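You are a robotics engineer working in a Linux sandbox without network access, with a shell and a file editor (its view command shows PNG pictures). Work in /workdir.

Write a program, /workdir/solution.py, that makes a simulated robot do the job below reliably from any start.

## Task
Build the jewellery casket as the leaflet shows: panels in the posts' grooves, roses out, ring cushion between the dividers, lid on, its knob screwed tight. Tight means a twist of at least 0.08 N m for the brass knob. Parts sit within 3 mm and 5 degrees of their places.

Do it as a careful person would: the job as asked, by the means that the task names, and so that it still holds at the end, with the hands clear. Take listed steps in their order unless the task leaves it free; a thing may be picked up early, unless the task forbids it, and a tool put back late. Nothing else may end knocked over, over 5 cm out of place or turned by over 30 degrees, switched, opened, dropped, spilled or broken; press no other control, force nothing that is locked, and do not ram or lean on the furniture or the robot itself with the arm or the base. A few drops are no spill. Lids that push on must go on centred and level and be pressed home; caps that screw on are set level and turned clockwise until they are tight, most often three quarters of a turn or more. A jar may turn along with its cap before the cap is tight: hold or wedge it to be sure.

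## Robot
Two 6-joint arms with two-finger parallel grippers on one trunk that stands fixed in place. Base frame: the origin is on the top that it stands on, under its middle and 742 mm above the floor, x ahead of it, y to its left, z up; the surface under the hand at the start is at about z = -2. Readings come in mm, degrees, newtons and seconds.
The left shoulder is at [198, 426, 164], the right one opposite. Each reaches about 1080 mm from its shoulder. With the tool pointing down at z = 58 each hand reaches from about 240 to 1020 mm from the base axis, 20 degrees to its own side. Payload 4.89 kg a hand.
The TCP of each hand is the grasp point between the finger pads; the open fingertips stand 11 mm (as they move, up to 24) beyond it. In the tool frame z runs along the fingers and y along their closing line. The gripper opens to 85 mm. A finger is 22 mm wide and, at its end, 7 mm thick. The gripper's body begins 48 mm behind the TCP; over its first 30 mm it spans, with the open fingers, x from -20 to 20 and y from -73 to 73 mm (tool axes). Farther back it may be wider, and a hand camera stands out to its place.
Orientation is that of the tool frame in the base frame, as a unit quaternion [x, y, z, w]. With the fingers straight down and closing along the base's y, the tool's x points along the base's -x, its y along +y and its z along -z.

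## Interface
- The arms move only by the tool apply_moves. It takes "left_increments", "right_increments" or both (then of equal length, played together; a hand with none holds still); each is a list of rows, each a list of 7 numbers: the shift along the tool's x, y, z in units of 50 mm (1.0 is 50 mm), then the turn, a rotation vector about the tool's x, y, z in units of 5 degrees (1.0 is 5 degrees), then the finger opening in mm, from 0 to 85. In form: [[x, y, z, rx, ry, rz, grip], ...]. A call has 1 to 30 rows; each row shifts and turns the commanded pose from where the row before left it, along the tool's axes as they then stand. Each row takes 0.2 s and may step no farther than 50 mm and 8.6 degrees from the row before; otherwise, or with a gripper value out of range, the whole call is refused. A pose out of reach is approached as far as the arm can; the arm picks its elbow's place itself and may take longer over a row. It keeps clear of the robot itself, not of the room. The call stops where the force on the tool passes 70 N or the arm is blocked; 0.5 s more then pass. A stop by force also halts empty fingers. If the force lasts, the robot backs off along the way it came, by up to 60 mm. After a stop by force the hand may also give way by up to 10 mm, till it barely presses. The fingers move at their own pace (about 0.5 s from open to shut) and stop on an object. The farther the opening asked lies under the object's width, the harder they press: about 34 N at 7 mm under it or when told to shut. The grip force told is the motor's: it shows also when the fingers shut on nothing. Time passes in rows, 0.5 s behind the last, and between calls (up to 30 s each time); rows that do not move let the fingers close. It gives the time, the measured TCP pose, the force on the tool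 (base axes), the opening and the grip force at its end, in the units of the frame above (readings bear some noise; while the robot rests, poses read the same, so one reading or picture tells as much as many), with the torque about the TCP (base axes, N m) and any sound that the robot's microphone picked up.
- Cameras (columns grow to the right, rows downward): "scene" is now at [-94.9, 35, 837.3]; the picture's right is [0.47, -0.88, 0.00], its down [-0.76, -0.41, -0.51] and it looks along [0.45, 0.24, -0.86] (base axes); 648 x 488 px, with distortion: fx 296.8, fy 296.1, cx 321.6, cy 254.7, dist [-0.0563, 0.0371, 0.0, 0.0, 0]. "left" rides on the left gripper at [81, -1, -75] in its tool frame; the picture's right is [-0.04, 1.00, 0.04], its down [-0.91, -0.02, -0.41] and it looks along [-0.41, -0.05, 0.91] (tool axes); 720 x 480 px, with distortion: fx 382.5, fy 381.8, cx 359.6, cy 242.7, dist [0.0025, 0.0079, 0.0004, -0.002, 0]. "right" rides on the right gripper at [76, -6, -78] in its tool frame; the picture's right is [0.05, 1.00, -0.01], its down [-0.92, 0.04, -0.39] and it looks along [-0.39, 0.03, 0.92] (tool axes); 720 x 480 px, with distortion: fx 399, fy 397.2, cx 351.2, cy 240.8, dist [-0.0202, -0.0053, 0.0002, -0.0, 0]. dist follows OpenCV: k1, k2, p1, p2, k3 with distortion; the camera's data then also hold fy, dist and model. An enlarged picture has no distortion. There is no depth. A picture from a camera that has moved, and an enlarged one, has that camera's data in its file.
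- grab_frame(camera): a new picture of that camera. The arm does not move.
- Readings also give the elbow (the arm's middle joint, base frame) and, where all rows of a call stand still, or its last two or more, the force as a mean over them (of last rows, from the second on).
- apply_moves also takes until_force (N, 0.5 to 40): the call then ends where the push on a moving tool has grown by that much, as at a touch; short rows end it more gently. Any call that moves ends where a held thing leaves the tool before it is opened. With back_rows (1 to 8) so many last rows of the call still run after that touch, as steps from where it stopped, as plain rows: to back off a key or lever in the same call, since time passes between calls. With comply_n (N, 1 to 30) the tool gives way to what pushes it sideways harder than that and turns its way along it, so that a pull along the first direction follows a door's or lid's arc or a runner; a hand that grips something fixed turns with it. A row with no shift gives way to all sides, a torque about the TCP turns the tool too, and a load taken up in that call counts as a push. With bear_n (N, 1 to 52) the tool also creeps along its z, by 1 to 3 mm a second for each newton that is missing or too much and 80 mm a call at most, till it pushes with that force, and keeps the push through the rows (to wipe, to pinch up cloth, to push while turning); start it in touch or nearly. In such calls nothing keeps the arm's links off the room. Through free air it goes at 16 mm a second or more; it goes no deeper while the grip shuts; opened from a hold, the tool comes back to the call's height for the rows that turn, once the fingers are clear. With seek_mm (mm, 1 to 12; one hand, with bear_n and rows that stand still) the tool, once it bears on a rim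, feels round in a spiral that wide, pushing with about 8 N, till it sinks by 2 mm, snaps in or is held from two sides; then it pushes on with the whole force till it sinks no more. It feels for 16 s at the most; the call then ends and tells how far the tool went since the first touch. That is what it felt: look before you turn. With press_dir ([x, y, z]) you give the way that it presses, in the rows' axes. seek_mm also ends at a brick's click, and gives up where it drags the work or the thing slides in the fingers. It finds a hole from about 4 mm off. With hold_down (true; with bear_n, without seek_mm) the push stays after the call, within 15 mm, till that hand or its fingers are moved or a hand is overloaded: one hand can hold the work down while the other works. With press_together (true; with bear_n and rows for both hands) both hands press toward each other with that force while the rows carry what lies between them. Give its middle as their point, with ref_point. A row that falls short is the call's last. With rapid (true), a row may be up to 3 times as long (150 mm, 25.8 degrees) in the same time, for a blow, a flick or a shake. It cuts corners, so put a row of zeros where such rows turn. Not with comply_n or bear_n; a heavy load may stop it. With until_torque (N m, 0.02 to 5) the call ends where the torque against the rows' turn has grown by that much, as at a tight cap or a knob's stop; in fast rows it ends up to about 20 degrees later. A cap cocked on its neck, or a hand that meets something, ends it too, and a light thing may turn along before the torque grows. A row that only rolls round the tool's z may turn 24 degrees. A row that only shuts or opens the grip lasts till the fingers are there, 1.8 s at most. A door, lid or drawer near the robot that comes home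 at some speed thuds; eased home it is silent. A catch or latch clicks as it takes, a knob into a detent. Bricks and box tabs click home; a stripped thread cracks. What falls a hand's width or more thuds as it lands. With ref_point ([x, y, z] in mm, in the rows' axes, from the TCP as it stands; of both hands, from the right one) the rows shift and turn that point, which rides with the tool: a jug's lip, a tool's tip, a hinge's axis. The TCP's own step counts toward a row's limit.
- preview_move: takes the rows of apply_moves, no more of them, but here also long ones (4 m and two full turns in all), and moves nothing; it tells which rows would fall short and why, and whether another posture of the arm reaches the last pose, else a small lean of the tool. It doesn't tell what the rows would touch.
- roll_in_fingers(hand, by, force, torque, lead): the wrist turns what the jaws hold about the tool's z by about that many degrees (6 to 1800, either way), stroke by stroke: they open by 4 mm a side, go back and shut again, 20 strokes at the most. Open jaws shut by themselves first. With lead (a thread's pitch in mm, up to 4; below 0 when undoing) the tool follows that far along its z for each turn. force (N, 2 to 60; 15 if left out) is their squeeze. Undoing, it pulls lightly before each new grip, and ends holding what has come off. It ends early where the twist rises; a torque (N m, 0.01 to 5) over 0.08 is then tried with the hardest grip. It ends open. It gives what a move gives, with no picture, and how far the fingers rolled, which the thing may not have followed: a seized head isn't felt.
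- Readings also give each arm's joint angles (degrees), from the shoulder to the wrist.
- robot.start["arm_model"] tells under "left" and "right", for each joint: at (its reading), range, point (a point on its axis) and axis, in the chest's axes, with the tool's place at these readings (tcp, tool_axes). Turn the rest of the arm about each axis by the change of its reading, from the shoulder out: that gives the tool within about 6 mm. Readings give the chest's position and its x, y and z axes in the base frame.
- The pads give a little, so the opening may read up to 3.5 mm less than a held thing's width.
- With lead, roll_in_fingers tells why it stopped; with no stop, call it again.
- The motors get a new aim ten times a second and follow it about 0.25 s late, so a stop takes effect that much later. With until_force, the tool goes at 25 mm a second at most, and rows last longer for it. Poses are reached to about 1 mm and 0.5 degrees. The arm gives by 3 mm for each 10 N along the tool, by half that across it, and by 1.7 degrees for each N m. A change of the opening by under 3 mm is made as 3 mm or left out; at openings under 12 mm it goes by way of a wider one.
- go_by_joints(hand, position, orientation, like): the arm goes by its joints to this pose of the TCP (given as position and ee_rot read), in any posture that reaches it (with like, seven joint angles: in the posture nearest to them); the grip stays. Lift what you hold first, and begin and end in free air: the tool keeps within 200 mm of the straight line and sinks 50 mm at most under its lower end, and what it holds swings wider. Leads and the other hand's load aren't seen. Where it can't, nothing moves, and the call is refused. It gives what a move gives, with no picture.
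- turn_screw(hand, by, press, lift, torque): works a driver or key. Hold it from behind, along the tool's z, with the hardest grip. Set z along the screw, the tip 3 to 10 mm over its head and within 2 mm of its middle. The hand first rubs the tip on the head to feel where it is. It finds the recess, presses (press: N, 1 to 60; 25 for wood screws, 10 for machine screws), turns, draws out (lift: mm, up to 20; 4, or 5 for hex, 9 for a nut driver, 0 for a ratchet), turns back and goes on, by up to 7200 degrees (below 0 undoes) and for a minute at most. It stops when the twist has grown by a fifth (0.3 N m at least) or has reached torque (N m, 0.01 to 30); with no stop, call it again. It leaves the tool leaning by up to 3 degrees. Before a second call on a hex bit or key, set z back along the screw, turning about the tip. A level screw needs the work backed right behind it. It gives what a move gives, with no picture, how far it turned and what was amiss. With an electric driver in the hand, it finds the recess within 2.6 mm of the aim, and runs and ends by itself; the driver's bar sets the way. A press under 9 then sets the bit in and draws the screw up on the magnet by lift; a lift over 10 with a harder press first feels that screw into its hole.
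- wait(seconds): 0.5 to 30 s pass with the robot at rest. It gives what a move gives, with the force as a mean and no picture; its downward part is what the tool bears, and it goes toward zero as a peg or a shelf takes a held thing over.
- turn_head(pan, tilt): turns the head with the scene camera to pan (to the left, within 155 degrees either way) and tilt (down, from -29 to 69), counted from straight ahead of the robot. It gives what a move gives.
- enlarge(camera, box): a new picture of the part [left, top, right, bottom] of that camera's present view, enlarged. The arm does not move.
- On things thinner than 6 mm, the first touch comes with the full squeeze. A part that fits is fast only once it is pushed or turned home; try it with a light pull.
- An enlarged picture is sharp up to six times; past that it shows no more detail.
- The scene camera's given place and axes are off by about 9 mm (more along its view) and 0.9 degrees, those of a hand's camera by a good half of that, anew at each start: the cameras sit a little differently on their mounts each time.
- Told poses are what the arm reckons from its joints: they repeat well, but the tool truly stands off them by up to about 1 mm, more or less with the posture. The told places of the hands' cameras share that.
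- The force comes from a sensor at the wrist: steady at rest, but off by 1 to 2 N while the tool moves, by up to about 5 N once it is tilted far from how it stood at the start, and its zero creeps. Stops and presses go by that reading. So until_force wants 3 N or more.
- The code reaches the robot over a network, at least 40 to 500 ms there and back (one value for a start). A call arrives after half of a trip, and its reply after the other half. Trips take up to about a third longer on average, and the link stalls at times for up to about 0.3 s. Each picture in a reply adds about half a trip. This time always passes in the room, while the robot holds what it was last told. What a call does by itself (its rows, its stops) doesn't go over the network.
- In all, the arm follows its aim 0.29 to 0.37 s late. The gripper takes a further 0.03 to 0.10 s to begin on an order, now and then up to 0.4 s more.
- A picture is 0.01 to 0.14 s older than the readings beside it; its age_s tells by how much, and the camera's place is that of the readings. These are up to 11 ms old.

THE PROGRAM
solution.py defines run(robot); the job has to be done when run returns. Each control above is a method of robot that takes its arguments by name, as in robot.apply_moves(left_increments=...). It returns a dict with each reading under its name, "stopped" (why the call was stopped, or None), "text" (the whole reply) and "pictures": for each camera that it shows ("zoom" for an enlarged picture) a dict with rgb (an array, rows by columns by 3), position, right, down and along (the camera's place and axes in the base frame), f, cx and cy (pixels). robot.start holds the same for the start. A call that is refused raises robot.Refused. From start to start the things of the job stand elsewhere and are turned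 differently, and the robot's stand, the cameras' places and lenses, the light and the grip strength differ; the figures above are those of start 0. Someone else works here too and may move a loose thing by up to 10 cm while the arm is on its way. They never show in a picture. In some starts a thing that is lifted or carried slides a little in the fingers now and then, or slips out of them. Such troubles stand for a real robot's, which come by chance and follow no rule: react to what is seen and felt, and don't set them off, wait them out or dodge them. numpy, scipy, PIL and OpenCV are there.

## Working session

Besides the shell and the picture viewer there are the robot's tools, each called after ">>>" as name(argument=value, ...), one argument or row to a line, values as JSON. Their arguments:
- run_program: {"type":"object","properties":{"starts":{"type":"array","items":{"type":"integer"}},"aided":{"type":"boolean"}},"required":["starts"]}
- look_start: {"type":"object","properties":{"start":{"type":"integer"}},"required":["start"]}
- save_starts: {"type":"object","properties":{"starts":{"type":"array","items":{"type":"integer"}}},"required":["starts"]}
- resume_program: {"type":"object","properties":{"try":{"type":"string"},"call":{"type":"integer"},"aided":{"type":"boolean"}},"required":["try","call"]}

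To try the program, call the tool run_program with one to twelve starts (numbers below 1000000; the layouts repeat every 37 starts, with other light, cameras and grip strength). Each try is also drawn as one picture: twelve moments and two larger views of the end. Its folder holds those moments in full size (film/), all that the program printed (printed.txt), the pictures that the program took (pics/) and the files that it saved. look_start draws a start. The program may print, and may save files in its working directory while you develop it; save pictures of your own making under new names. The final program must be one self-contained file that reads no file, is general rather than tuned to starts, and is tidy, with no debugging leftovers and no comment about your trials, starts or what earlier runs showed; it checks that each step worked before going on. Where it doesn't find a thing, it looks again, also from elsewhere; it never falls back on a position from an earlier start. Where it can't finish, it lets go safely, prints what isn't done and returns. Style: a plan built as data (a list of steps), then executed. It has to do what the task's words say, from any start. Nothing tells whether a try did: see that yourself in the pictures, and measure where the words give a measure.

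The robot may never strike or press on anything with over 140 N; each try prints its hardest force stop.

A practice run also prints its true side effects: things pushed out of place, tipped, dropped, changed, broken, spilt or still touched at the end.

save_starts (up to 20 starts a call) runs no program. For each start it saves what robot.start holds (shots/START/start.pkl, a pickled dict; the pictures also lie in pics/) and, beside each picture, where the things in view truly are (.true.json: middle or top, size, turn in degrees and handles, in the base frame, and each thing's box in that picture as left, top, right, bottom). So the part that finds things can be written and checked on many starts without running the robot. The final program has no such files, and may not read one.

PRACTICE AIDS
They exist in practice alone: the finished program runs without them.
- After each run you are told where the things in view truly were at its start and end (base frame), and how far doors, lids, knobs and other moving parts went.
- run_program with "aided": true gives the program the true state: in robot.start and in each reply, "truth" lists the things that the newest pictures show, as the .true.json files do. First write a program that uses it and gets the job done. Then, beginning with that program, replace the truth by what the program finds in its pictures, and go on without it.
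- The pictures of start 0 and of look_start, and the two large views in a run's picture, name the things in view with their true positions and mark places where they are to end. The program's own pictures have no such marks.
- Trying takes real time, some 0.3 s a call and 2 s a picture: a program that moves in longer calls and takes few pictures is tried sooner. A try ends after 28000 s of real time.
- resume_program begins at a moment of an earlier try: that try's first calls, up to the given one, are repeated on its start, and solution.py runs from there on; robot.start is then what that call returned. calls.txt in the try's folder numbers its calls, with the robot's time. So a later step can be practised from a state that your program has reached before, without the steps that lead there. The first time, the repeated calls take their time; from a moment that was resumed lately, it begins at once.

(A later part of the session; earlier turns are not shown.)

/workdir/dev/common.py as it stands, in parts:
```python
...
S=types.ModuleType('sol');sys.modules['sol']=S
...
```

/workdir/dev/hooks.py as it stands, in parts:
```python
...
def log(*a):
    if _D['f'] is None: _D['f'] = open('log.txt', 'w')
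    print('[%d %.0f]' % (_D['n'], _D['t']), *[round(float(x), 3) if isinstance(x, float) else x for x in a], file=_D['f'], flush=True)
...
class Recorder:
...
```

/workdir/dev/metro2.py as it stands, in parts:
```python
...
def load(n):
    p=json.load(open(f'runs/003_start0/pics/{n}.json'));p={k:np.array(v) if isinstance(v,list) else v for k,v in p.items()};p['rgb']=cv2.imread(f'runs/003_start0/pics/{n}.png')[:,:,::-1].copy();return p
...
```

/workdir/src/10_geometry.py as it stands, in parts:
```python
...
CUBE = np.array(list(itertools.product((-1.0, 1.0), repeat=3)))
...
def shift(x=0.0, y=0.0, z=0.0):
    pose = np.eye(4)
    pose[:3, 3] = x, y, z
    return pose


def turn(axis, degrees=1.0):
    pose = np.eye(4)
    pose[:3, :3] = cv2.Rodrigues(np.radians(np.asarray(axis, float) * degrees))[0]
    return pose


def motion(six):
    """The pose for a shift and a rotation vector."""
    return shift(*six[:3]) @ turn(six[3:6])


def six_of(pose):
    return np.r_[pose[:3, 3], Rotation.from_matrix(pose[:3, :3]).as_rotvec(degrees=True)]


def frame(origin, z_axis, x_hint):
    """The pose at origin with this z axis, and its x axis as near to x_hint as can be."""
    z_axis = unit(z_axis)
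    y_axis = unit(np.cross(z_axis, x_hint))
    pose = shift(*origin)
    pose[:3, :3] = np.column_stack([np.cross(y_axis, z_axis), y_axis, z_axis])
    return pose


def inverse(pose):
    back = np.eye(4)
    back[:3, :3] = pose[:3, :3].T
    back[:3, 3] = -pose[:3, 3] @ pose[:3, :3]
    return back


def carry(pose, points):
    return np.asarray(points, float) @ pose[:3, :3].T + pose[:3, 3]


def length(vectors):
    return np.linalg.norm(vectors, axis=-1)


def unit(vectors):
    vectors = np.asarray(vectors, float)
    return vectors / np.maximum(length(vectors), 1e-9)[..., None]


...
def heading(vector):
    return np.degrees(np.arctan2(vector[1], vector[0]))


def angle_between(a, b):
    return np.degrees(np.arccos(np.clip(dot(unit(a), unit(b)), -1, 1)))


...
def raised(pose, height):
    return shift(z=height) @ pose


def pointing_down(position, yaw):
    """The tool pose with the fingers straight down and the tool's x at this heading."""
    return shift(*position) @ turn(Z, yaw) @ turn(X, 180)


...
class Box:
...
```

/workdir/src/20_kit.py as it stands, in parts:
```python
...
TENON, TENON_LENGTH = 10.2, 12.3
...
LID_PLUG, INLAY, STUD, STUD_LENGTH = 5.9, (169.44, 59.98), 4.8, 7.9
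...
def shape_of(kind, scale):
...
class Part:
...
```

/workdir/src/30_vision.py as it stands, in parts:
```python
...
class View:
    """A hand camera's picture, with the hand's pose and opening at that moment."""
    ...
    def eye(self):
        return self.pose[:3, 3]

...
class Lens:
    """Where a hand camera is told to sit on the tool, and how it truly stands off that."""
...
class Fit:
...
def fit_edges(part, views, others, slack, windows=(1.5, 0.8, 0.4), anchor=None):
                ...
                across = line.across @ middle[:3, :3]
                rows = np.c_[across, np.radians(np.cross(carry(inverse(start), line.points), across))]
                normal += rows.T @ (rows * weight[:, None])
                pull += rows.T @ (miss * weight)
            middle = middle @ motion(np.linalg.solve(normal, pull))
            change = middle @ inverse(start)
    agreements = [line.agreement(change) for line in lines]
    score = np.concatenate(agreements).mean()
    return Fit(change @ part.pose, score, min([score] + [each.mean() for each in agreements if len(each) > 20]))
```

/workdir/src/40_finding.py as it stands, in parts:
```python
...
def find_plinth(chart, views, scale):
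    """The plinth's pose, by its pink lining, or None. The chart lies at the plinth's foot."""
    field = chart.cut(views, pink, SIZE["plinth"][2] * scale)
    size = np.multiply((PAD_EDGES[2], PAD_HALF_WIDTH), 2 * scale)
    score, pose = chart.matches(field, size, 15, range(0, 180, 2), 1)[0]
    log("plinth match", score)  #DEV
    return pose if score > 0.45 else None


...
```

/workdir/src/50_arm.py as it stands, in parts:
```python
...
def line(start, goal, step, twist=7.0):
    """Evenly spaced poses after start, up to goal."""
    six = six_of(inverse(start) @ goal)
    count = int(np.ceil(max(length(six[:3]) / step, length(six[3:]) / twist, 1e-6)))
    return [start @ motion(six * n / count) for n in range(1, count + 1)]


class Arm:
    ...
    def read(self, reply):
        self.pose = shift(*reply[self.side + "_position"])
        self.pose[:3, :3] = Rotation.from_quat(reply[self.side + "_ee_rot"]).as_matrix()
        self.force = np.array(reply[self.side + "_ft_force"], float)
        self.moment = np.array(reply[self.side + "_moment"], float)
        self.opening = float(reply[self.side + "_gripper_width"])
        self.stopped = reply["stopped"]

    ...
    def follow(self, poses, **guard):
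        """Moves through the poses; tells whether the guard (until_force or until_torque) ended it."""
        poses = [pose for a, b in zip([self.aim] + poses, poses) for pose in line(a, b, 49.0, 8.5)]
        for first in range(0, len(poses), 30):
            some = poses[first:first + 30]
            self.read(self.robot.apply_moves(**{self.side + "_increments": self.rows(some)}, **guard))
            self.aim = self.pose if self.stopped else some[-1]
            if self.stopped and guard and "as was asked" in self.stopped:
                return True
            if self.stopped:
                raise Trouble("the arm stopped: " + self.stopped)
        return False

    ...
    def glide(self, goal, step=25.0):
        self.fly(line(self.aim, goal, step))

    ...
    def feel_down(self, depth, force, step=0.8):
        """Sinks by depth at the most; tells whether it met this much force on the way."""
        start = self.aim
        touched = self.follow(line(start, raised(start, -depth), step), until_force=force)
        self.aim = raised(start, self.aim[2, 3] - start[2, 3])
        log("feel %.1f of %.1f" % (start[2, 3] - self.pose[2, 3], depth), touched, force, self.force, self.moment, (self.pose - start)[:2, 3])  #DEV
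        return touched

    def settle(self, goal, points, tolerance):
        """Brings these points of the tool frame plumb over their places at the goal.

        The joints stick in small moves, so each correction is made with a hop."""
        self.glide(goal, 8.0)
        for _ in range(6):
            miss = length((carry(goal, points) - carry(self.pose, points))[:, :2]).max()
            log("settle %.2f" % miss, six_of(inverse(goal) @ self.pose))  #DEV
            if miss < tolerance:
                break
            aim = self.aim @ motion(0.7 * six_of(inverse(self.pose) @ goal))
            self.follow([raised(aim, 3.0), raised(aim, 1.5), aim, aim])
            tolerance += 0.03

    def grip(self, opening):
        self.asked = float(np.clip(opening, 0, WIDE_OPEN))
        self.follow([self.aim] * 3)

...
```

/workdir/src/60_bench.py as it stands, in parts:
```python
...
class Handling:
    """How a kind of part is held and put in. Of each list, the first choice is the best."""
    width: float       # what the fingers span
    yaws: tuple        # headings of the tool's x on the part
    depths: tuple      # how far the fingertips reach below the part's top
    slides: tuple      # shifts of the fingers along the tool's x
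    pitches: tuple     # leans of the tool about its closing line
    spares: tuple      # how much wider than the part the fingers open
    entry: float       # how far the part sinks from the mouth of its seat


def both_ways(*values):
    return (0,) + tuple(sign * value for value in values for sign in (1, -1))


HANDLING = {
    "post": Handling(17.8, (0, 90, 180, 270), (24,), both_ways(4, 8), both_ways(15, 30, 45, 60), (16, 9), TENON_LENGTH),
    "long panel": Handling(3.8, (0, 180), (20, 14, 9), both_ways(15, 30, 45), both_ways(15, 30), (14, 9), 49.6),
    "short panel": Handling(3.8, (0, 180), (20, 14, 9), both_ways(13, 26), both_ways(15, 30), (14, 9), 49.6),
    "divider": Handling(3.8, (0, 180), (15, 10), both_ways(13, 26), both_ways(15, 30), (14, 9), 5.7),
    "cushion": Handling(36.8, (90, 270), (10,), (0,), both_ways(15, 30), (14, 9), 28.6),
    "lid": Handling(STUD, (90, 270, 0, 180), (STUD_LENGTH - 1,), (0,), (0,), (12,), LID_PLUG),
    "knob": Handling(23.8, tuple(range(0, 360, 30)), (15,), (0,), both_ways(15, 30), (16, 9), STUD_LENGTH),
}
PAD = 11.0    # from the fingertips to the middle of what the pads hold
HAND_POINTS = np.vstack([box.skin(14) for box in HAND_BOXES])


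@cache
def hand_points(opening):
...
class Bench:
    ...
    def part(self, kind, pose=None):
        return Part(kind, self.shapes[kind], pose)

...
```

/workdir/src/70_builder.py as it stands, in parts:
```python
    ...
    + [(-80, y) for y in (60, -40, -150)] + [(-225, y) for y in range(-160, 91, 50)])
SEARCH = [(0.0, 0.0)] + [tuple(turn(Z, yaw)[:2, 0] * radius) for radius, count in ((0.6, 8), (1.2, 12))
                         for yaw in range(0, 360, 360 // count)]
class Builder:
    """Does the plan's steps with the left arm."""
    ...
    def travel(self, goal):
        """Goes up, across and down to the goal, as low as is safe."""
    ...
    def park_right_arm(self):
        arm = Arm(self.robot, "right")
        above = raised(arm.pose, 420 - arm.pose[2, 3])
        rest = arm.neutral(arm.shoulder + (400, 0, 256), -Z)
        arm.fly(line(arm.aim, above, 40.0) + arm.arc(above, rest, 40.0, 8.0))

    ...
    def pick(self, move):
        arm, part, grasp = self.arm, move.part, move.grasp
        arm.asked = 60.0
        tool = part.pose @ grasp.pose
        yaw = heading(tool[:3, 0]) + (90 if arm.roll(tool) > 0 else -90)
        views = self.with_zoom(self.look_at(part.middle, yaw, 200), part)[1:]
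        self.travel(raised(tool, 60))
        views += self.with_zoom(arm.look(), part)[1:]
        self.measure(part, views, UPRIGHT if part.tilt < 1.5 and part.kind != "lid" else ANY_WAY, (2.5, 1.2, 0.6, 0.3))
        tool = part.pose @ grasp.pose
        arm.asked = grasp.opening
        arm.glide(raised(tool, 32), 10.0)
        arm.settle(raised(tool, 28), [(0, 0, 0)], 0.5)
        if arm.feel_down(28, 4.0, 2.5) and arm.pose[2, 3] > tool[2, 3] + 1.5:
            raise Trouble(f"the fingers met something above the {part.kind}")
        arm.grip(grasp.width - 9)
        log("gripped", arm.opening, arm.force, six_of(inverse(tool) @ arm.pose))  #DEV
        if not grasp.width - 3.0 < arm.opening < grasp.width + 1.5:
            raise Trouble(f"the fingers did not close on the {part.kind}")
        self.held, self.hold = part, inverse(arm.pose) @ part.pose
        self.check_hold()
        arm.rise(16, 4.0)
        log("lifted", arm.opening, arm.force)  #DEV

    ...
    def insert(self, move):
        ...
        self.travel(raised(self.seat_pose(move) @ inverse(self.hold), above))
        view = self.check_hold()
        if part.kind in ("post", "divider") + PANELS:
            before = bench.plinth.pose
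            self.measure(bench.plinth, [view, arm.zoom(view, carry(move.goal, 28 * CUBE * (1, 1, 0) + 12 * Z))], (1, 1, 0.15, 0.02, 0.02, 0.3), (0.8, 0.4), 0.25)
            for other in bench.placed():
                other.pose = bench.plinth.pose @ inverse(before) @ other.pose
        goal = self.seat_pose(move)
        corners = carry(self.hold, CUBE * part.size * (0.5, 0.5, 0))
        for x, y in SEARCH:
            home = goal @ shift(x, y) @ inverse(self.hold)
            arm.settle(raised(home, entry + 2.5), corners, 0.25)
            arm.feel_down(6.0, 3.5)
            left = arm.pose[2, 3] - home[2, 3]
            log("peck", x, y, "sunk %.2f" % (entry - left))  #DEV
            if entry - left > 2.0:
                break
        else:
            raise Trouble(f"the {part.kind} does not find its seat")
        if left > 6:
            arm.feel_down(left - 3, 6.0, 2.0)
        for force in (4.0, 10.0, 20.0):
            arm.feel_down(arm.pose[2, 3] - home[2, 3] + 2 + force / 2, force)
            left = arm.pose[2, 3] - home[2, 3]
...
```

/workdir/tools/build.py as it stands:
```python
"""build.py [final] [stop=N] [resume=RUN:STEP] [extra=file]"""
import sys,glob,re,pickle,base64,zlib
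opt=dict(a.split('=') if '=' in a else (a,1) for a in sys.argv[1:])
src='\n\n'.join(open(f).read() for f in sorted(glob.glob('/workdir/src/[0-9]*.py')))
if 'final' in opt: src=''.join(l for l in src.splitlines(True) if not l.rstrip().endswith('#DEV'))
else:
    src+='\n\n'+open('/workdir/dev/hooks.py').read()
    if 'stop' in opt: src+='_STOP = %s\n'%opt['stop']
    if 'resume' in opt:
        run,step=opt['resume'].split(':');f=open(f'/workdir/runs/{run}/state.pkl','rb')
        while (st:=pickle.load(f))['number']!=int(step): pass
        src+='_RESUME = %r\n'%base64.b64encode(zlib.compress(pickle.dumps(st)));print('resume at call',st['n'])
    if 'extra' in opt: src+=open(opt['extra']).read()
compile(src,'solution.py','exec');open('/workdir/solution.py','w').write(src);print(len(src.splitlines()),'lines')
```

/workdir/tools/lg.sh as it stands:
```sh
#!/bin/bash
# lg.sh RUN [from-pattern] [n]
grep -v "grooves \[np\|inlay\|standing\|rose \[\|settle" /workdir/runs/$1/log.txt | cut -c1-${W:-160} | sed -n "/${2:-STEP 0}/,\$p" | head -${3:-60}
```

View /workdir/view/a.png

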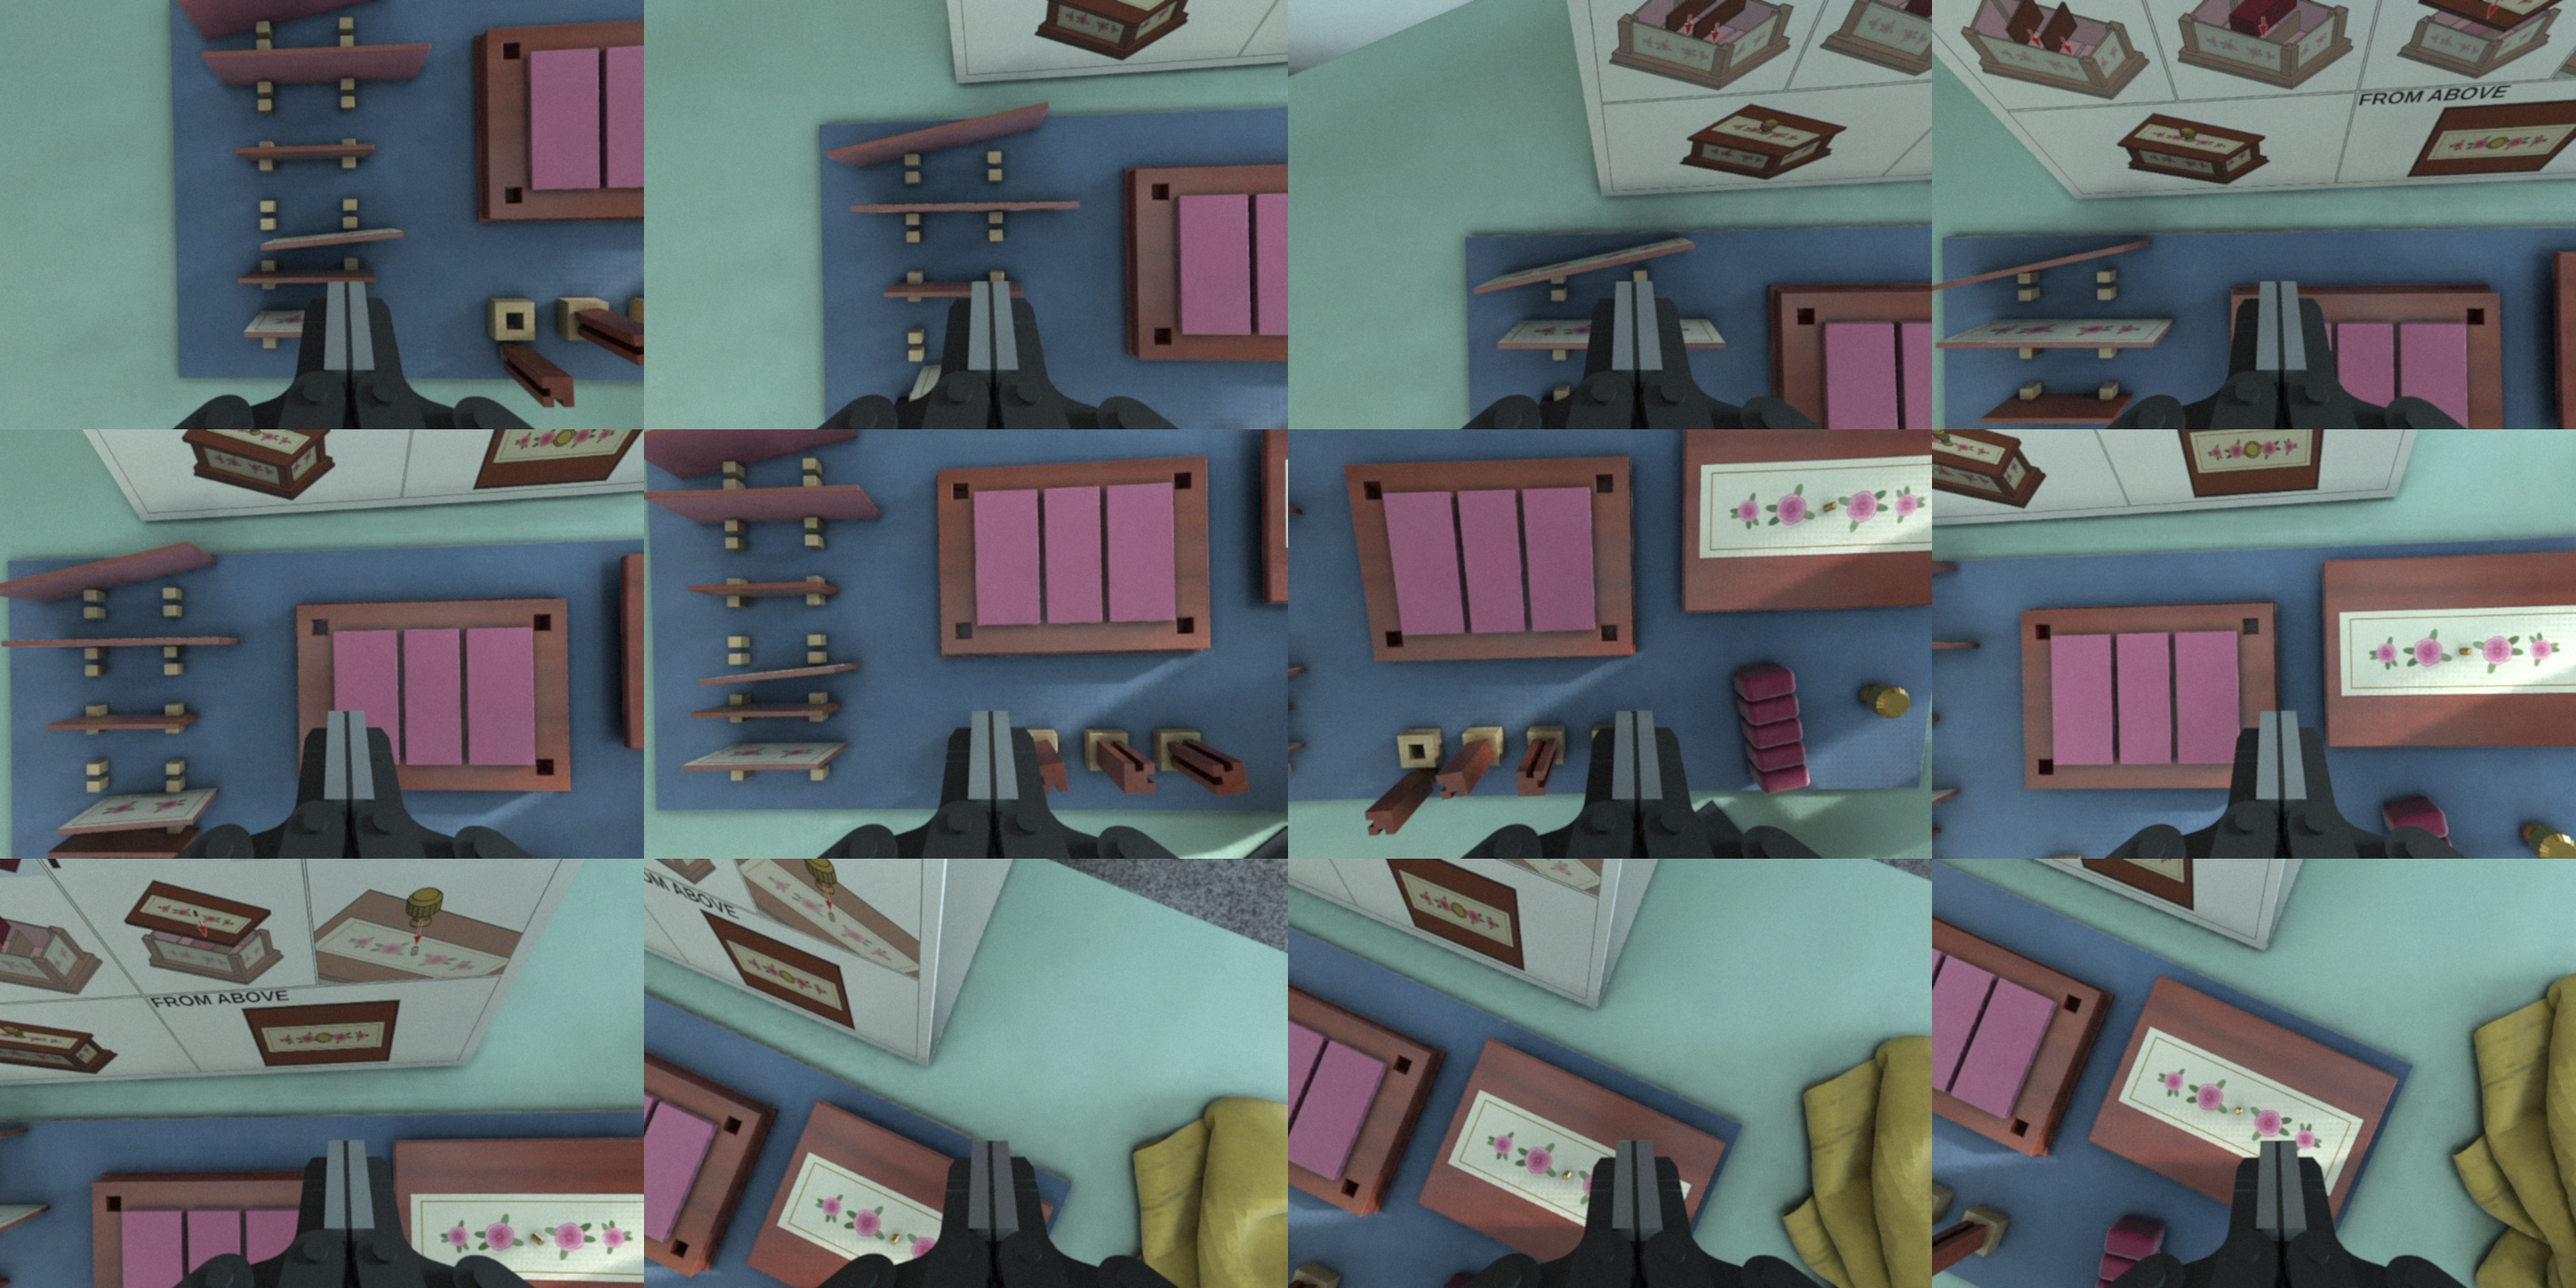

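```bash
cd /workdir && cat >> dev/common.py <<'EOF'
def loadall(path):
    out=[];f=open(path,'rb')
    while True:
        try: out.append(pickle.load(f))
        except EOFError: return out
class Run:
    def __init__(s,name):
        s.dir='/workdir/runs/'+name;s.rec={r[0]:r for r in loadall(s.dir+'/rec.pkl')}
        try: s.fits=loadall(s.dir+'/fits.pkl')
        except FileNotFoundError: s.fits=[]
    def picture(s,n,cam):
        p=dict(s.rec[n][3]['pictures'][cam]);p['rgb']=cv2.imread(f'{s.dir}/pics/{n:03d}_{cam}.png')[:,:,::-1].copy();return p
    def case(s,f):
        lens=S.Lens(f['mount'],f['corr'])
        return (S.Part(f['kind'],S.shape_of(f['kind'],f['scale']),f['pose']),[S.View(s.picture(*i),lens,o) for i,o in f['views']],[S.Box(b[:16].reshape(4,4).astype(float),b[16:].astype(float)) for b in f['others']])
S.log=print;S.P=lambda T:'(%.1f %.1f %.1f yaw %.1f tilt %.1f)' % (*T[:3, 3], S.heading(T[:3, 0]), S.angle_between(T[:3, 2], S.Z))
EOF
cat > dev/t_joint.py <<'EOF'
from common import *
from scipy.spatial.transform import Rotation as Ro
R=Run('007_start9');st=R.rec[0][3];m=st['arm_model']['left']
def pose(r):
    T=S.shift(*r['left_position']);T[:3,:3]=Ro.from_quat(r['left_ee_rot']).as_matrix();return T
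def fk(q):
    T=np.eye(4)
    for i in (0,1,3,4,5,6):
        p=np.array(m['point'][i]);T=T@S.shift(*p)@S.turn(S.unit(m['axis'][i]),q[i]-m['at'][i])@S.shift(*-p)
    E=S.shift(*m['tcp']);E[:3,:3]=np.array(m['tool_axes']).T;return S.shift(z=164)@T@E
prev=None
for n in list(range(109,125))+list(range(366,381))+list(range(411,428)):
    _,name,kw,r=R.rec[n]
    if name!='apply_moves': continue
    q=np.array(r['left_joint angles']);T=pose(r)
    J=np.array([S.six_of(S.inverse(fk(q))@fk(q+np.eye(7)[i]*.01))/.01 for i in (0,1,3,4,5,6)]).T
    C=np.eye(4)
    for row in kw['left_increments']: C=C@S.motion(np.array(row[:6])*[50,50,50,5,5,5])
    if prev is not None and S.length(C[:3,3])<60: print(n,len(kw['left_increments']),'cmd',np.linalg.solve(J,S.six_of(C)),'got',np.linalg.solve(J,S.six_of(S.inverse(prev)@T)),q)
    prev=T
print(R.rec[191][3]['text']);print(R.rec[124][3]['text'])
EOF
python dev/t_joint.py
```

```text
115 5 cmd [0.01 2.23 1.49 3.63 0.04 0.2 ] got [-0.07  2.06  1.65  3.71  0.   -0.07] [  3.8  10.3   0.  119.6 129.8  89.5  44.4]
116 4 cmd [ 0.08  0.1  -0.03  0.05  0.11  0.12] got [ 0.05  0.06 -0.05 -0.04  0.1   0.05] [  3.8  10.3   0.  119.6 129.8  89.5  44.4]
117 4 cmd [0.04 0.06 0.   0.08 0.04 0.08] got [ 0.08  0.12 -0.04  0.08 -0.    0.08] [  3.9  10.4   0.  119.5 129.9  89.5  44.5]
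118 4 cmd [-0.02 -0.03  0.03  0.02  0.04  0.02] got [ 0.16 -0.05  0.1   0.22  0.46  0.16] [  4.   10.4   0.  119.7 130.2  89.9  44.6]
119 4 cmd [-0.13  0.   -0.04 -0.14 -0.28 -0.09] got [0.   0.01 0.01 0.02 0.   0.  ] [  4.   10.4   0.  119.7 130.3  89.9  44.6]
120 4 cmd [-0.13 -0.   -0.04 -0.15 -0.28 -0.09] got [-0.26  0.09 -0.2  -0.45 -0.65 -0.26] [  3.8  10.5   0.  119.5 129.8  89.3  44.4]
121 4 cmd [ 0.05 -0.07  0.1   0.17  0.17  0.1 ] got [-0.12 -0.05  0.09  0.03  0.   -0.12] [  3.7  10.4   0.  119.6 129.8  89.3  44.3]
122 8 cmd [-0.    0.61  0.38  0.99  0.   -0.  ] got [-0.    0.51  0.28  0.79  0.   -0.  ] [  3.7  10.9   0.  119.9 130.7  89.3  44.3]
123 4 cmd [-0.    0.68  0.4   1.08  0.   -0.  ] got [ 0.09  0.75  0.47  1.22 -0.    0.09] [  3.8  11.6   0.  120.3 131.8  89.3  44.4]
124 8 cmd [-0.    0.65  0.38  1.03  0.   -0.  ] got [ 0.02  0.27  0.08  0.35 -0.    0.02] [  3.8  11.9   0.  120.4 132.2  89.3  44.4]
372 5 cmd [ 0.07  2.48  2.12  4.5  -0.13  0.02] got [ 0.13  2.42  2.21  4.63 -0.    0.13] [   1.4  -11.7    0.   133.8  122.    90.1 -138.1]
373 4 cmd [-0.    0.1  -0.07 -0.08 -0.07  0.02] got [-0.04  0.24 -0.3  -0.53 -0.06 -0.04] [   1.3  -11.5    0.   133.6  121.5   89.9 -138.2]
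374 4 cmd [ 0.03 -0.07  0.14  0.29 -0.02  0.05] got [ 0.15 -0.09  0.31  0.73 -0.04  0.15] [   1.5  -11.5    0.   133.8  122.2   90.1 -137.9]
375 4 cmd [-0.08 -0.   -0.08 -0.21  0.01 -0.06] got [-0.24  0.08 -0.3  -0.69 -0.06 -0.24] [   1.2  -11.5    0.   133.6  121.5   89.9 -138.2]
376 4 cmd [ 0.09 -0.06  0.13  0.27  0.05  0.11] got [ 0.31 -0.14  0.25  0.64  0.21  0.31] [   1.5  -11.6    0.   133.8  122.2   90.1 -138. ]
377 4 cmd [-0.12  0.04 -0.04 -0.18 -0.1  -0.11] got [-0.3   0.11 -0.14 -0.46 -0.17 -0.3 ] [   1.2  -11.5    0.   133.6  121.6   89.9 -138.2]
378 4 cmd [ 0.08 -0.03  0.06  0.14  0.02  0.1 ] got [ 0.1   0.1  -0.07 -0.08 -0.04  0.1 ] [   1.4  -11.4    0.   133.6  121.7   89.9 -138.1]
379 8 cmd [ 0.    0.61  0.59  1.2  -0.    0.  ] got [ 0.    0.54  0.64  1.18 -0.    0.  ] [   1.4  -10.9    0.   134.2  122.8   89.9 -138.1]
380 22 cmd [ 0.    5.63  3.5   9.14 -0.    0.  ] got [ 0.02  5.64  3.4   9.04 -0.    0.02] [   1.4   -5.9    0.   138.   131.5   89.9 -138.1]
412 5 cmd [ 0.02  2.39  2.11  4.56  0.12 -0.26] got [  0.39   9.21 -15.71  -6.12   0.4   90.35] [ 16.   -8.4   0.  131.3 122.8  89.7 -33.6]
413 4 cmd [ 0.11  0.09  0.05  0.22  0.13 -0.12] got [ 0.02  0.03  0.01  0.04  0.   -0.5 ] [ 16.   -8.4   0.  131.3 122.9  89.7 -34.1]
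414 4 cmd [0.1  0.07 0.05 0.19 0.13 0.23] got [ 0.13  0.12 -0.03  0.09 -0.    0.13] [ 16.1  -8.2   0.  131.2 123.   89.7 -34. ]
415 4 cmd [ 0.01 -0.01  0.07  0.12  0.13  0.14] got [0.17 0.06 0.13 0.37 0.44 0.53] [ 16.4  -8.1   0.  131.3 123.3  90.3 -33.3]
416 4 cmd [-0.11 -0.06 -0.02 -0.13 -0.18 -0.23] got [ 0.02 -0.06 -0.05 -0.12  0.    0.02] [ 16.4  -8.2   0.  131.3 123.2  90.3 -33.3]
417 4 cmd [-0.12 -0.01  0.01 -0.06 -0.18 -0.25] got [-0.33 -0.06  0.08 -0.05 -0.45 -0.69] [ 16.   -8.3   0.  131.4 123.1  89.7 -34.1]
418 8 cmd [ 0.    0.59  0.56  1.16 -0.    0.  ] got [-0.01  0.29  0.11  0.29  0.02 -0.01] [ 16.   -8.    0.  131.5 123.5  89.7 -34.1]
419 3 cmd [ 0.04 -0.27 -0.2  -0.52  0.07  0.09] got [ 0.   -0.21 -0.18 -0.39 -0.    0.  ] [ 16.   -8.2   0.  131.3 123.1  89.7 -34.1]
420 4 cmd [ 0.07 -0.09  0.06  0.04  0.13  0.2 ] got [-0.04 -0.31  0.18 -0.02 -0.02 -0.04] [ 16.   -8.5   0.  131.5 123.   89.7 -34.2]
421 4 cmd [ 0.1   0.12 -0.07  0.05  0.14  0.23] got [ 0.36  0.33 -0.2   0.2   0.46  0.72] [ 16.4  -8.2   0.  131.3 123.3  90.2 -33.3]
422 4 cmd [-0.15 -0.11  0.07 -0.1  -0.18 -0.28] got [-0.09 -0.27  0.23 -0.03 -0.   -0.09] [ 16.3  -8.4   0.  131.5 123.3  90.2 -33.4]
423 4 cmd [-0.09  0.08 -0.1  -0.08 -0.18 -0.21] got [-0.25  0.13 -0.19 -0.14 -0.45 -0.61] [ 16.   -8.3   0.  131.3 123.   89.7 -34.2]
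424 4 cmd [ 0.08 -0.01  0.04  0.02  0.14  0.21] got [ 0.    0.01  0.03  0.04 -0.    0.  ] [ 16.   -8.3   0.  131.4 123.   89.7 -34.2]
425 4 cmd [ 0.08 -0.01  0.02 -0.    0.14  0.21] got [ 0.18  0.05 -0.1  -0.33  0.39  0.69] [ 16.2  -8.2   0.  131.3 122.8  90.1 -33.4]
426 8 cmd [-0.    0.6   0.56  1.16  0.   -0.  ] got [ 0.01  0.66  0.48  1.14 -0.    0.01] [ 16.2  -7.6   0.  131.7 123.9  90.1 -33.4]
427 22 cmd [-0.    5.46  3.32  8.78  0.   -0.  ] got [ 0.01  5.34  3.25  8.59 -0.    0.01] [ 16.2  -2.8   0.  135.3 132.3  90.1 -33.4]
time: 258.2
left_position: [404.1, 327.1, 110.5]
left_ee_rot: [0.296, 0.955, -0.004, 0.001]
left_ft_force: [-0.5, 0.0, 0.6]
left_moment: [-0.02, -0.07, -0.01]
left_gripper_width: 8.0
left_finger_force: 0.1
left_joint angles: [-7.3, -12.2, 0.0, 137.5, 125.2, 89.6, -41.8]
left_elbow: [-28.0, 402.0, 579.1]
right_position: [459.4, -419.9, 420.1]
right_ee_rot: [0.168, 0.986, -0.002, 0.0]
right_ft_force: [-0.3, 0.4, -0.1]
right_moment: [-0.05, -0.05, 0.02]
right_gripper_width: 85.0
right_finger_force: 0.0
right_joint angles: [-19.5, -14.4, 0.0, 91.7, 77.3, 90.2, -0.1]
right_elbow: [-38.0, -378.1, 575.9]
left joints allow a turn about the tool's z of: [130.0, -210.0]
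chest position: [0.1, -0.1, 164.0]
chest axes: [[1.0, 0.0, 0.0], [0.0, 1.0, 0.0], [0.0, 0.0, 1.0]]
head pan, tilt: [15.0, 59.4]
stopped in row 30 (left hand): the held thing left the tool; the commanded pose is now the measured one
time: 160.6
left_position: [526.8, 251.8, 73.7]
left_ee_rot: [-0.347, 0.938, -0.005, -0.004]
left_ft_force: [-0.1, -0.4, 1.1]
left_moment: [0.06, 0.0, 0.01]
left_gripper_width: 17.5
left_finger_force: 31.0
left_joint angles: [3.8, 11.9, 0.0, 120.4, 132.2, 89.3, 44.4]
left_elbow: [146.9, 406.9, 580.0]
right_position: [459.4, -420.0, 420.1]
right_ee_rot: [0.168, 0.986, -0.002, 0.0]
right_ft_force: [-0.5, 0.1, -0.1]
right_moment: [-0.02, -0.08, 0.02]
right_gripper_width: 85.0
right_finger_force: 0.0
right_joint angles: [-19.5, -14.4, 0.0, 91.7, 77.2, 90.2, -0.1]
right_elbow: [-38.1, -377.8, 575.9]
left joints allow a turn about the tool's z of: [220.0, -130.0]
chest position: [0.1, -0.1, 164.0]
chest axes: [[1.0, 0.0, 0.0], [0.0, 1.0, 0.0], [0.0, 0.0, 1.0]]
head pan, tilt: [15.0, 59.4]
stopped in row 7 (left hand): the force on the tool changed by as much as was asked; the commanded pose now lies on the row's line, as far along as the tool got
```

```bash
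cd /workdir && cat > dev/x_hop.py <<'EOF'
def run(robot):
    robot=Recorder(robot);b=Builder(robot);b.park_right_arm();arm=b.arm
    m=robot.start['arm_model']['left'];rng=np.random.default_rng(int(robot.start['left_position'][0]*10))
    def fk(q):
        T=np.eye(4)
        for i in (0,1,3,4,5,6):
            p=np.array(m['point'][i]);T=T@shift(*p)@turn(unit(m['axis'][i]),q[i]-m['at'][i])@shift(*-p)
        E=shift(*m['tcp']);E[:3,:3]=Rotation.from_matrix(np.array(m['tool_axes']).T).as_matrix();return shift(z=164)@T@E
    b.travel(pointing_down((450,400,160),150));g0=arm.aim
    q=np.array(robot.wait(seconds=.5)['left_joint angles'])
    out=[]
    for name,amp,prof in (('step1',1.0,(1,1,0,0)),('step2',2.0,(1,1,0,0)),('ramp3',1.5,(1,1,.66,.33,0,0)),('ramp6',1.5,(1,1,.83,.66,.5,.33,.16,0,0)),('step.6',.6,(-1,-1,1,1,1,0,0))):
        hop=six_of(inverse(fk(q))@fk(q+amp*np.array([.6,-.7,0,-.7,-1.2,1,-1])))
        E=[];D=[]
        for i in range(10):
            goal=g0@motion(rng.uniform(-1,1,6)*[1,1,.3,.2,.2,.3])
            arm.follow([goal@motion(hop*f) for f in prof]);e=six_of(inverse(goal)@arm.pose);p=arm.pose
            arm.follow(line(goal,raised(goal,-4),0.8 if i%2 else 1.4),until_force=5);d=six_of(inverse(p)@arm.pose)
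            E.append(e);D.append(d)
        log(name,hop);log('  mean',np.mean(E,0),'sd',np.std(E,0));log('  descent slow',np.mean(D[1::2],0),np.std(D[1::2],0));log('  descent fast',np.mean(D[::2],0),np.std(D[::2],0))
EOF
python tools/build.py extra=dev/x_hop.py
```

```text
1536 lines
```

>>> run_program(
  starts=[9,13],
)

```text
start 9: the program ran to its end; ended at 189 s after 104 calls; force stops 0; side effects: none; picture: runs/008_start9/film.png
truly, at the start (base frame, mm): corner post middle [425.0, 418.0, 37.0], turned 60.0 degrees; corner post middle [361.0, 363.0, 38.0], turned 140.0 degrees; corner post middle [323.0, 331.0, 38.0], turned 40.0 degrees; corner post middle [261.0, 281.0, 37.0], turned 92.0 degrees; long rose panel middle [623.0, 363.0, 31.0], turned 40.0 degrees; long rose panel middle [652.0, 329.0, 31.0], turned 40.0 degrees; short rose panel middle [507.0, 500.0, 31.0], turned -140.0 degrees; short rose panel middle [594.0, 398.0, 31.0], turned 14.0 degrees; divider middle [548.0, 450.0, 23.0], turned 29.0 degrees; divider middle [565.0, 432.0, 23.0], turned -140.0 degrees; ring cushion middle [212.0, 215.0, 21.0], turned -147.0 degrees; casket lid middle [284.0, 82.0, 27.0], turned 30.0 degrees; brass knob middle [145.0, 134.0, 19.0], turned -26.0 degrees; casket leaflet middle [568.0, 45.0, 130.0], turned -142.0 degrees; blue work board middle [409.0, 269.0, 9.0], turned -140.0 degrees; casket plinth middle [434.0, 239.0, 18.0], turned -140.0 degrees
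truly, at the end (base frame, mm): corner post middle [425.0, 418.0, 37.0], turned 60.0 degrees; corner post middle [361.0, 363.0, 38.0], turned 140.0 degrees; corner post middle [323.0, 331.0, 38.0], turned 40.0 degrees; corner post middle [261.0, 281.0, 37.0], turned 92.0 degrees; long rose panel middle [623.0, 363.0, 31.0], turned 40.0 degrees; long rose panel middle [652.0, 329.0, 31.0], turned 40.0 degrees; short rose panel middle [507.0, 500.0, 31.0], turned -140.0 degrees; short rose panel middle [594.0, 398.0, 31.0], turned 14.0 degrees; divider middle [548.0, 450.0, 23.0], turned 29.0 degrees; divider middle [565.0, 432.0, 23.0], turned -140.0 degrees; ring cushion middle [212.0, 215.0, 21.0], turned -147.0 degrees; casket lid middle [284.0, 82.0, 27.0], turned 30.0 degrees; brass knob middle [145.0, 134.0, 19.0], turned -26.0 degrees; blue work board middle [409.0, 269.0, 9.0], turned -140.0 degrees; casket plinth middle [434.0, 239.0, 18.0], turned -140.0 degrees; casket leaflet middle [568.0, 45.0, 130.0], turned -142.0 degrees

start 13: the program ran to its end; ended at 199 s after 104 calls; force stops 0; side effects: none; picture: runs/008_start13/film.png
truly, at the start (base frame, mm): corner post middle [408.0, 449.0, 31.0], turned 60.0 degrees; corner post middle [363.0, 384.0, 32.0], turned 45.0 degrees; corner post middle [313.0, 365.0, 31.0], turned 45.0 degrees; corner post middle [238.0, 295.0, 31.0], turned -28.0 degrees; long rose panel middle [616.0, 402.0, 25.0], turned 45.0 degrees; long rose panel middle [658.0, 363.0, 25.0], turned 47.0 degrees; short rose panel middle [522.0, 485.0, 25.0], turned 78.0 degrees; short rose panel middle [494.0, 526.0, 25.0], turned 45.0 degrees; divider middle [565.0, 474.0, 18.0], turned 44.0 degrees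; divider middle [585.0, 433.0, 18.0], turned 14.0 degrees; ring cushion middle [217.0, 227.0, 16.0], turned 50.0 degrees; casket lid middle [297.0, 120.0, 22.0], turned 44.0 degrees; brass knob middle [164.0, 142.0, 14.0], turned 69.0 degrees; casket leaflet middle [610.0, 107.0, 126.0], turned -133.0 degrees; casket plinth middle [442.0, 269.0, 13.0], turned -135.0 degrees; blue work board middle [415.0, 296.0, 4.0], turned -135.0 degrees
truly, at the end (base frame, mm): corner post middle [408.0, 449.0, 31.0], turned 60.0 degrees; corner post middle [363.0, 384.0, 32.0], turned 45.0 degrees; corner post middle [313.0, 365.0, 31.0], turned 45.0 degrees; corner post middle [238.0, 295.0, 31.0], turned -28.0 degrees; long rose panel middle [616.0, 402.0, 25.0], turned 45.0 degrees; long rose panel middle [658.0, 363.0, 25.0], turned 47.0 degrees; short rose panel middle [522.0, 485.0, 25.0], turned 78.0 degrees; short rose panel middle [494.0, 526.0, 25.0], turned 45.0 degrees; divider middle [565.0, 474.0, 18.0], turned 44.0 degrees; divider middle [585.0, 433.0, 18.0], turned 14.0 degrees; ring cushion middle [217.0, 227.0, 16.0], turned 50.0 degrees; casket lid middle [297.0, 120.0, 22.0], turned 44.0 degrees; brass knob middle [164.0, 142.0, 14.0], turned 69.0 degrees; blue work board middle [415.0, 296.0, 4.0], turned -135.0 degrees; casket plinth middle [442.0, 269.0, 13.0], turned -135.0 degrees; casket leaflet middle [610.0, 107.0, 126.0], turned -133.0 degrees
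```

```bash
cd /workdir && cat runs/008_*/log.txt
```

```text
[24 44] step1 [ 1.21 -0.72 -7.92 -0.82  0.6   1.6 ]
[24 44]   mean [ 0.01 -0.16 -0.26 -0.11  0.04 -0.03] sd [0.33 0.35 0.28 0.12 0.14 0.09]
[24 44]   descent slow [ 0.03  0.11  4.14 -0.02  0.01  0.04] [0.12 0.28 0.38 0.04 0.01 0.05]
[24 44]   descent fast [0.02 0.03 4.18 0.   0.   0.  ] [0.15 0.19 0.12 0.   0.   0.  ]
[44 78] step2 [  2.53  -1.54 -15.95  -1.64   1.21   3.19]
[44 78]   mean [-0.25 -0.42 -0.68 -0.17  0.06  0.04] sd [0.3  0.2  0.29 0.11 0.09 0.08]
[44 78]   descent slow [0.   0.13 4.14 0.   0.   0.  ] [0.3  0.35 0.15 0.   0.   0.  ]
[44 78]   descent fast [-0.14 -0.04  3.94  0.01  0.02  0.  ] [0.06 0.14 0.43 0.01 0.04 0.  ]
[64 116] ramp3 [  1.85  -1.12 -11.92  -1.23   0.9    2.4 ]
[64 116]   mean [-0.05 -1.16 -0.93 -0.16 -0.07  0.11] sd [0.23 0.25 0.31 0.09 0.17 0.16]
[64 116]   descent slow [-0.02 -0.04  3.92  0.    0.    0.  ] [0.18 0.22 0.48 0.   0.   0.  ]
[64 116]   descent fast [ 0.09 -0.08  3.6   0.01  0.02 -0.02] [0.19 0.09 0.58 0.01 0.04 0.04]
[84 159] ramp6 [  1.85  -1.12 -11.92  -1.23   0.9    2.4 ]
[84 159]   mean [ 0.97 -0.44 -1.71 -0.07  0.1   0.13] sd [0.58 0.64 0.61 0.16 0.14 0.12]
[84 159]   descent slow [-0.02 -0.07  3.8  -0.    0.   -0.02] [0.1  0.19 0.46 0.   0.   0.04]
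[84 159]   descent fast [0.04 0.05 3.88 0.   0.   0.  ] [0.25 0.14 0.6  0.   0.   0.  ]
[104 198] step.6 [ 0.71 -0.42 -4.74 -0.49  0.36  0.96]
[104 198]   mean [ 1.9   0.31 -2.66 -0.11  0.15  0.12] sd [0.34 0.35 0.32 0.12 0.17 0.16]
[104 198]   descent slow [0.02 0.02 3.96 0.01 0.02 0.  ] [0.14 0.11 0.33 0.01 0.04 0.  ]
[104 198]   descent fast [ 0.01 -0.15  4.2   0.    0.    0.  ] [0.18 0.13 0.11 0.   0.   0.  ]
[24 41] step1 [ 1.21 -0.72 -7.93 -0.83  0.6   1.6 ]
[24 41]   mean [-0.34 -0.08 -0.36 -0.15 -0.03 -0.  ] sd [0.22 0.27 0.21 0.12 0.14 0.08]
[24 41]   descent slow [-0.15  0.22  4.16  0.    0.    0.  ] [0.17 0.11 0.12 0.   0.   0.  ]
[24 41]   descent fast [-0.03 -0.03  4.08 -0.04  0.03 -0.  ] [0.17 0.19 0.15 0.05 0.05 0.  ]
[44 73] step2 [  2.53  -1.55 -15.97  -1.65   1.2    3.19]
[44 73]   mean [-0.37 -0.32  0.25  0.01  0.01  0.11] sd [0.26 0.26 0.34 0.13 0.12 0.09]
[44 73]   descent slow [-0.09 -0.09  4.1  -0.05 -0.01 -0.  ] [0.19 0.07 0.53 0.06 0.04 0.  ]
[44 73]   descent fast [ 0.02 -0.06  4.   -0.03 -0.02 -0.  ] [0.04 0.15 0.17 0.04 0.05 0.  ]
[64 109] ramp3 [  1.85  -1.12 -11.94  -1.24   0.9    2.4 ]
[64 109]   mean [-0.34 -0.51  0.34 -0.05 -0.11  0.1 ] sd [0.22 0.28 0.29 0.11 0.13 0.12]
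[64 109]   descent slow [-0.07  0.03  4.04 -0.03 -0.02  0.  ] [0.1  0.18 0.29 0.06 0.03 0.  ]
[64 109]   descent fast [0.07 0.02 3.98 0.   0.   0.  ] [0.09 0.24 0.32 0.   0.   0.  ]
[84 151] ramp6 [  1.85  -1.12 -11.94  -1.24   0.9    2.4 ]
[84 151]   mean [ 0.77  0.26 -0.51  0.02  0.11  0.15] sd [0.35 0.47 0.6  0.19 0.1  0.11]
[84 151]   descent slow [ 0.13 -0.03  3.92 -0.03 -0.02 -0.  ] [0.07 0.17 0.32 0.06 0.03 0.  ]
[84 151]   descent fast [ 0.1  -0.08  3.92 -0.03 -0.02  0.01] [0.12 0.11 0.19 0.06 0.03 0.01]
[104 189] step.6 [ 0.71 -0.42 -4.74 -0.5   0.36  0.96]
[104 189]   mean [ 1.65  1.18 -1.62  0.05  0.11  0.17] sd [0.37 0.25 0.2  0.11 0.11 0.13]
[104 189]   descent slow [ 0.14 -0.17  4.08 -0.03 -0.02 -0.  ] [0.15 0.06 0.17 0.06 0.03 0.  ]
[104 189]   descent fast [ 0.12 -0.05  4.2   0.    0.    0.  ] [0.1  0.14 0.13 0.   0.   0.  ]
```

```bash
cd /workdir && cat > tools/ed.py <<'EOF'
def sub(path,*pairs):
    p='/workdir/'+path;s=open(p).read()
    for a,b in zip(pairs[::2],pairs[1::2]):
        assert s.count(a)>=1,(path,a);s=s.replace(a,b)
    open(p,'w').write(s)
def block(path,start,end,new):
    """replace from the line containing start up to (not incl.) end"""
    p='/workdir/'+path;s=open(p).read();i=s.index(start);j=s.index(end,i+1) if end else len(s)
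    open(p,'w').write(s[:i]+new+s[j:])
EOF
python - <<'EOF'
import sys;sys.path.insert(0,'tools')
from ed import *
block('src/50_arm.py','    def settle(','    def grip(','''    def settle(self, goal, miss):
        """Comes to rest at the goal so closely that miss(pose) is below one, if it can.

        The joints stick in small moves, so each try is a hop that stirs them all."""
        neutral = self.neutral(goal[:3, 3], goal[:3, 2])
        hop = shift(z=8) @ neutral @ motion((0, 0, 0, 1.0, 0, 1.8)) @ inverse(neutral)
        for tries in range(1, 12):
            self.follow([hop @ goal] * 2 + [goal] * 2)
            self.aim = goal @ motion(six_of(inverse(goal) @ self.pose) / min(tries + 0.5, 4))
            if miss(self.pose) < 0.9 + tries / 15:
                break
        log("settle", tries, "%.2f" % miss(self.pose), six_of(inverse(goal) @ self.pose))  #DEV

''')
sub('src/50_arm.py','''        self.aim = raised(start, self.aim[2, 3] - start[2, 3])
''','''        self.aim = self.pose
''',"self.aim = self.pose if self.stopped else some[-1]","self.aim = self.pose if self.stopped else trued(some[-1])")
sub('src/10_geometry.py','''def frame(''','''def trued(pose):
    """The pose rid of rounding errors."""
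    return motion(six_of(pose))


def frame(''')
sub('src/30_vision.py','return Fit(change @ part.pose, score','return Fit(trued(change @ part.pose), score')
sub('src/40_finding.py','range(0, 180, 2), 1)[0]\n    log("plinth','range(-90, 90, 2), 1)[0]\n    log("plinth')
block('src/60_bench.py','HANDLING = {','PAD = ','''HANDLING = {
    "post": Handling(17.8, (0, 90, 180, 270), (24,), both_ways(4, 8), both_ways(15, 30, 45, 60), (16, 9),
                     TENON_LENGTH, (0.3, 0.3)),
    "long panel": Handling(3.8, (0, 180), (20, 14, 9), both_ways(15, 30, 45), both_ways(15, 30), (14, 9),
                           49.6, (0.6, 0.35)),
    "short panel": Handling(3.8, (0, 180), (20, 14, 9), both_ways(13, 26), both_ways(15, 30), (14, 9),
                            49.6, (0.6, 0.35)),
    "divider": Handling(3.8, (0, 180), (15, 10), both_ways(13, 26), both_ways(15, 30), (14, 9), 5.7, (0.5, 0.3)),
    "cushion": Handling(36.8, (90, 270), (10,), (0,), both_ways(15, 30), (14, 9), 28.6, (0.6, 0.6)),
    "lid": Handling(STUD, (90, 270, 0, 180), (STUD_LENGTH - 1,), (0,), (0,), (12,), LID_PLUG, (0.5, 0.5)),
    "knob": Handling(23.8, tuple(range(0, 360, 30)), (15,), (0,), both_ways(15, 30), (16, 9),
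                     STUD_LENGTH, (0.3, 0.3)),
}
''')
sub('src/60_bench.py','''mouth of its seat
''','''mouth of its seat
    play: tuple        # how closely it has to be aimed, along its x and y
''')
sub('src/70_builder.py','''        arm.glide(raised(tool, 32), 10.0)
        arm.settle(raised(tool, 28), [(0, 0, 0)], 0.5)
''','''        arm.glide(raised(tool, 36), 10.0)
        arm.settle(raised(tool, 28), lambda pose: length((pose - tool)[:2, 3]) / 0.7)
''','((0.6, 8), (1.2, 12))','((1.8, 8), (3.6, 12))',
'''        corners = carry(self.hold, CUBE * part.size * (0.5, 0.5, 0))
        for x, y in SEARCH:
            home = goal @ shift(x, y) @ inverse(self.hold)
            arm.settle(raised(home, entry + 2.5), corners, 0.25)
            arm.feel_down(6.0, 3.5)
''','''        corners, play = CUBE * part.size * (0.5, 0.5, 0), HANDLING[part.kind].play
        miss = lambda pose: np.abs((carry(inverse(home @ self.hold) @ pose @ self.hold, corners) - corners)[:, :2] / play).max()
        home = goal @ inverse(self.hold)
        if part.kind in ("divider", "cushion"):
            arm.settle(raised(home, above - 7), miss)
            arm.feel_down(above - 7 - entry - 8, 3.5, 1.5)
        for x, y in np.multiply(SEARCH, play):
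            home = goal @ shift(x, y) @ inverse(self.hold)
            arm.settle(raised(home, entry + 2.5), miss)
            arm.feel_down(6.0, 3.5, 1.0)
''','''            if entry - left > 2.0:''','''            if entry - left > 2.0 or part.kind == "knob":''')
sub('tools/lg.sh','\\|settle','')
EOF
python tools/build.py
```

```text
1530 lines
```

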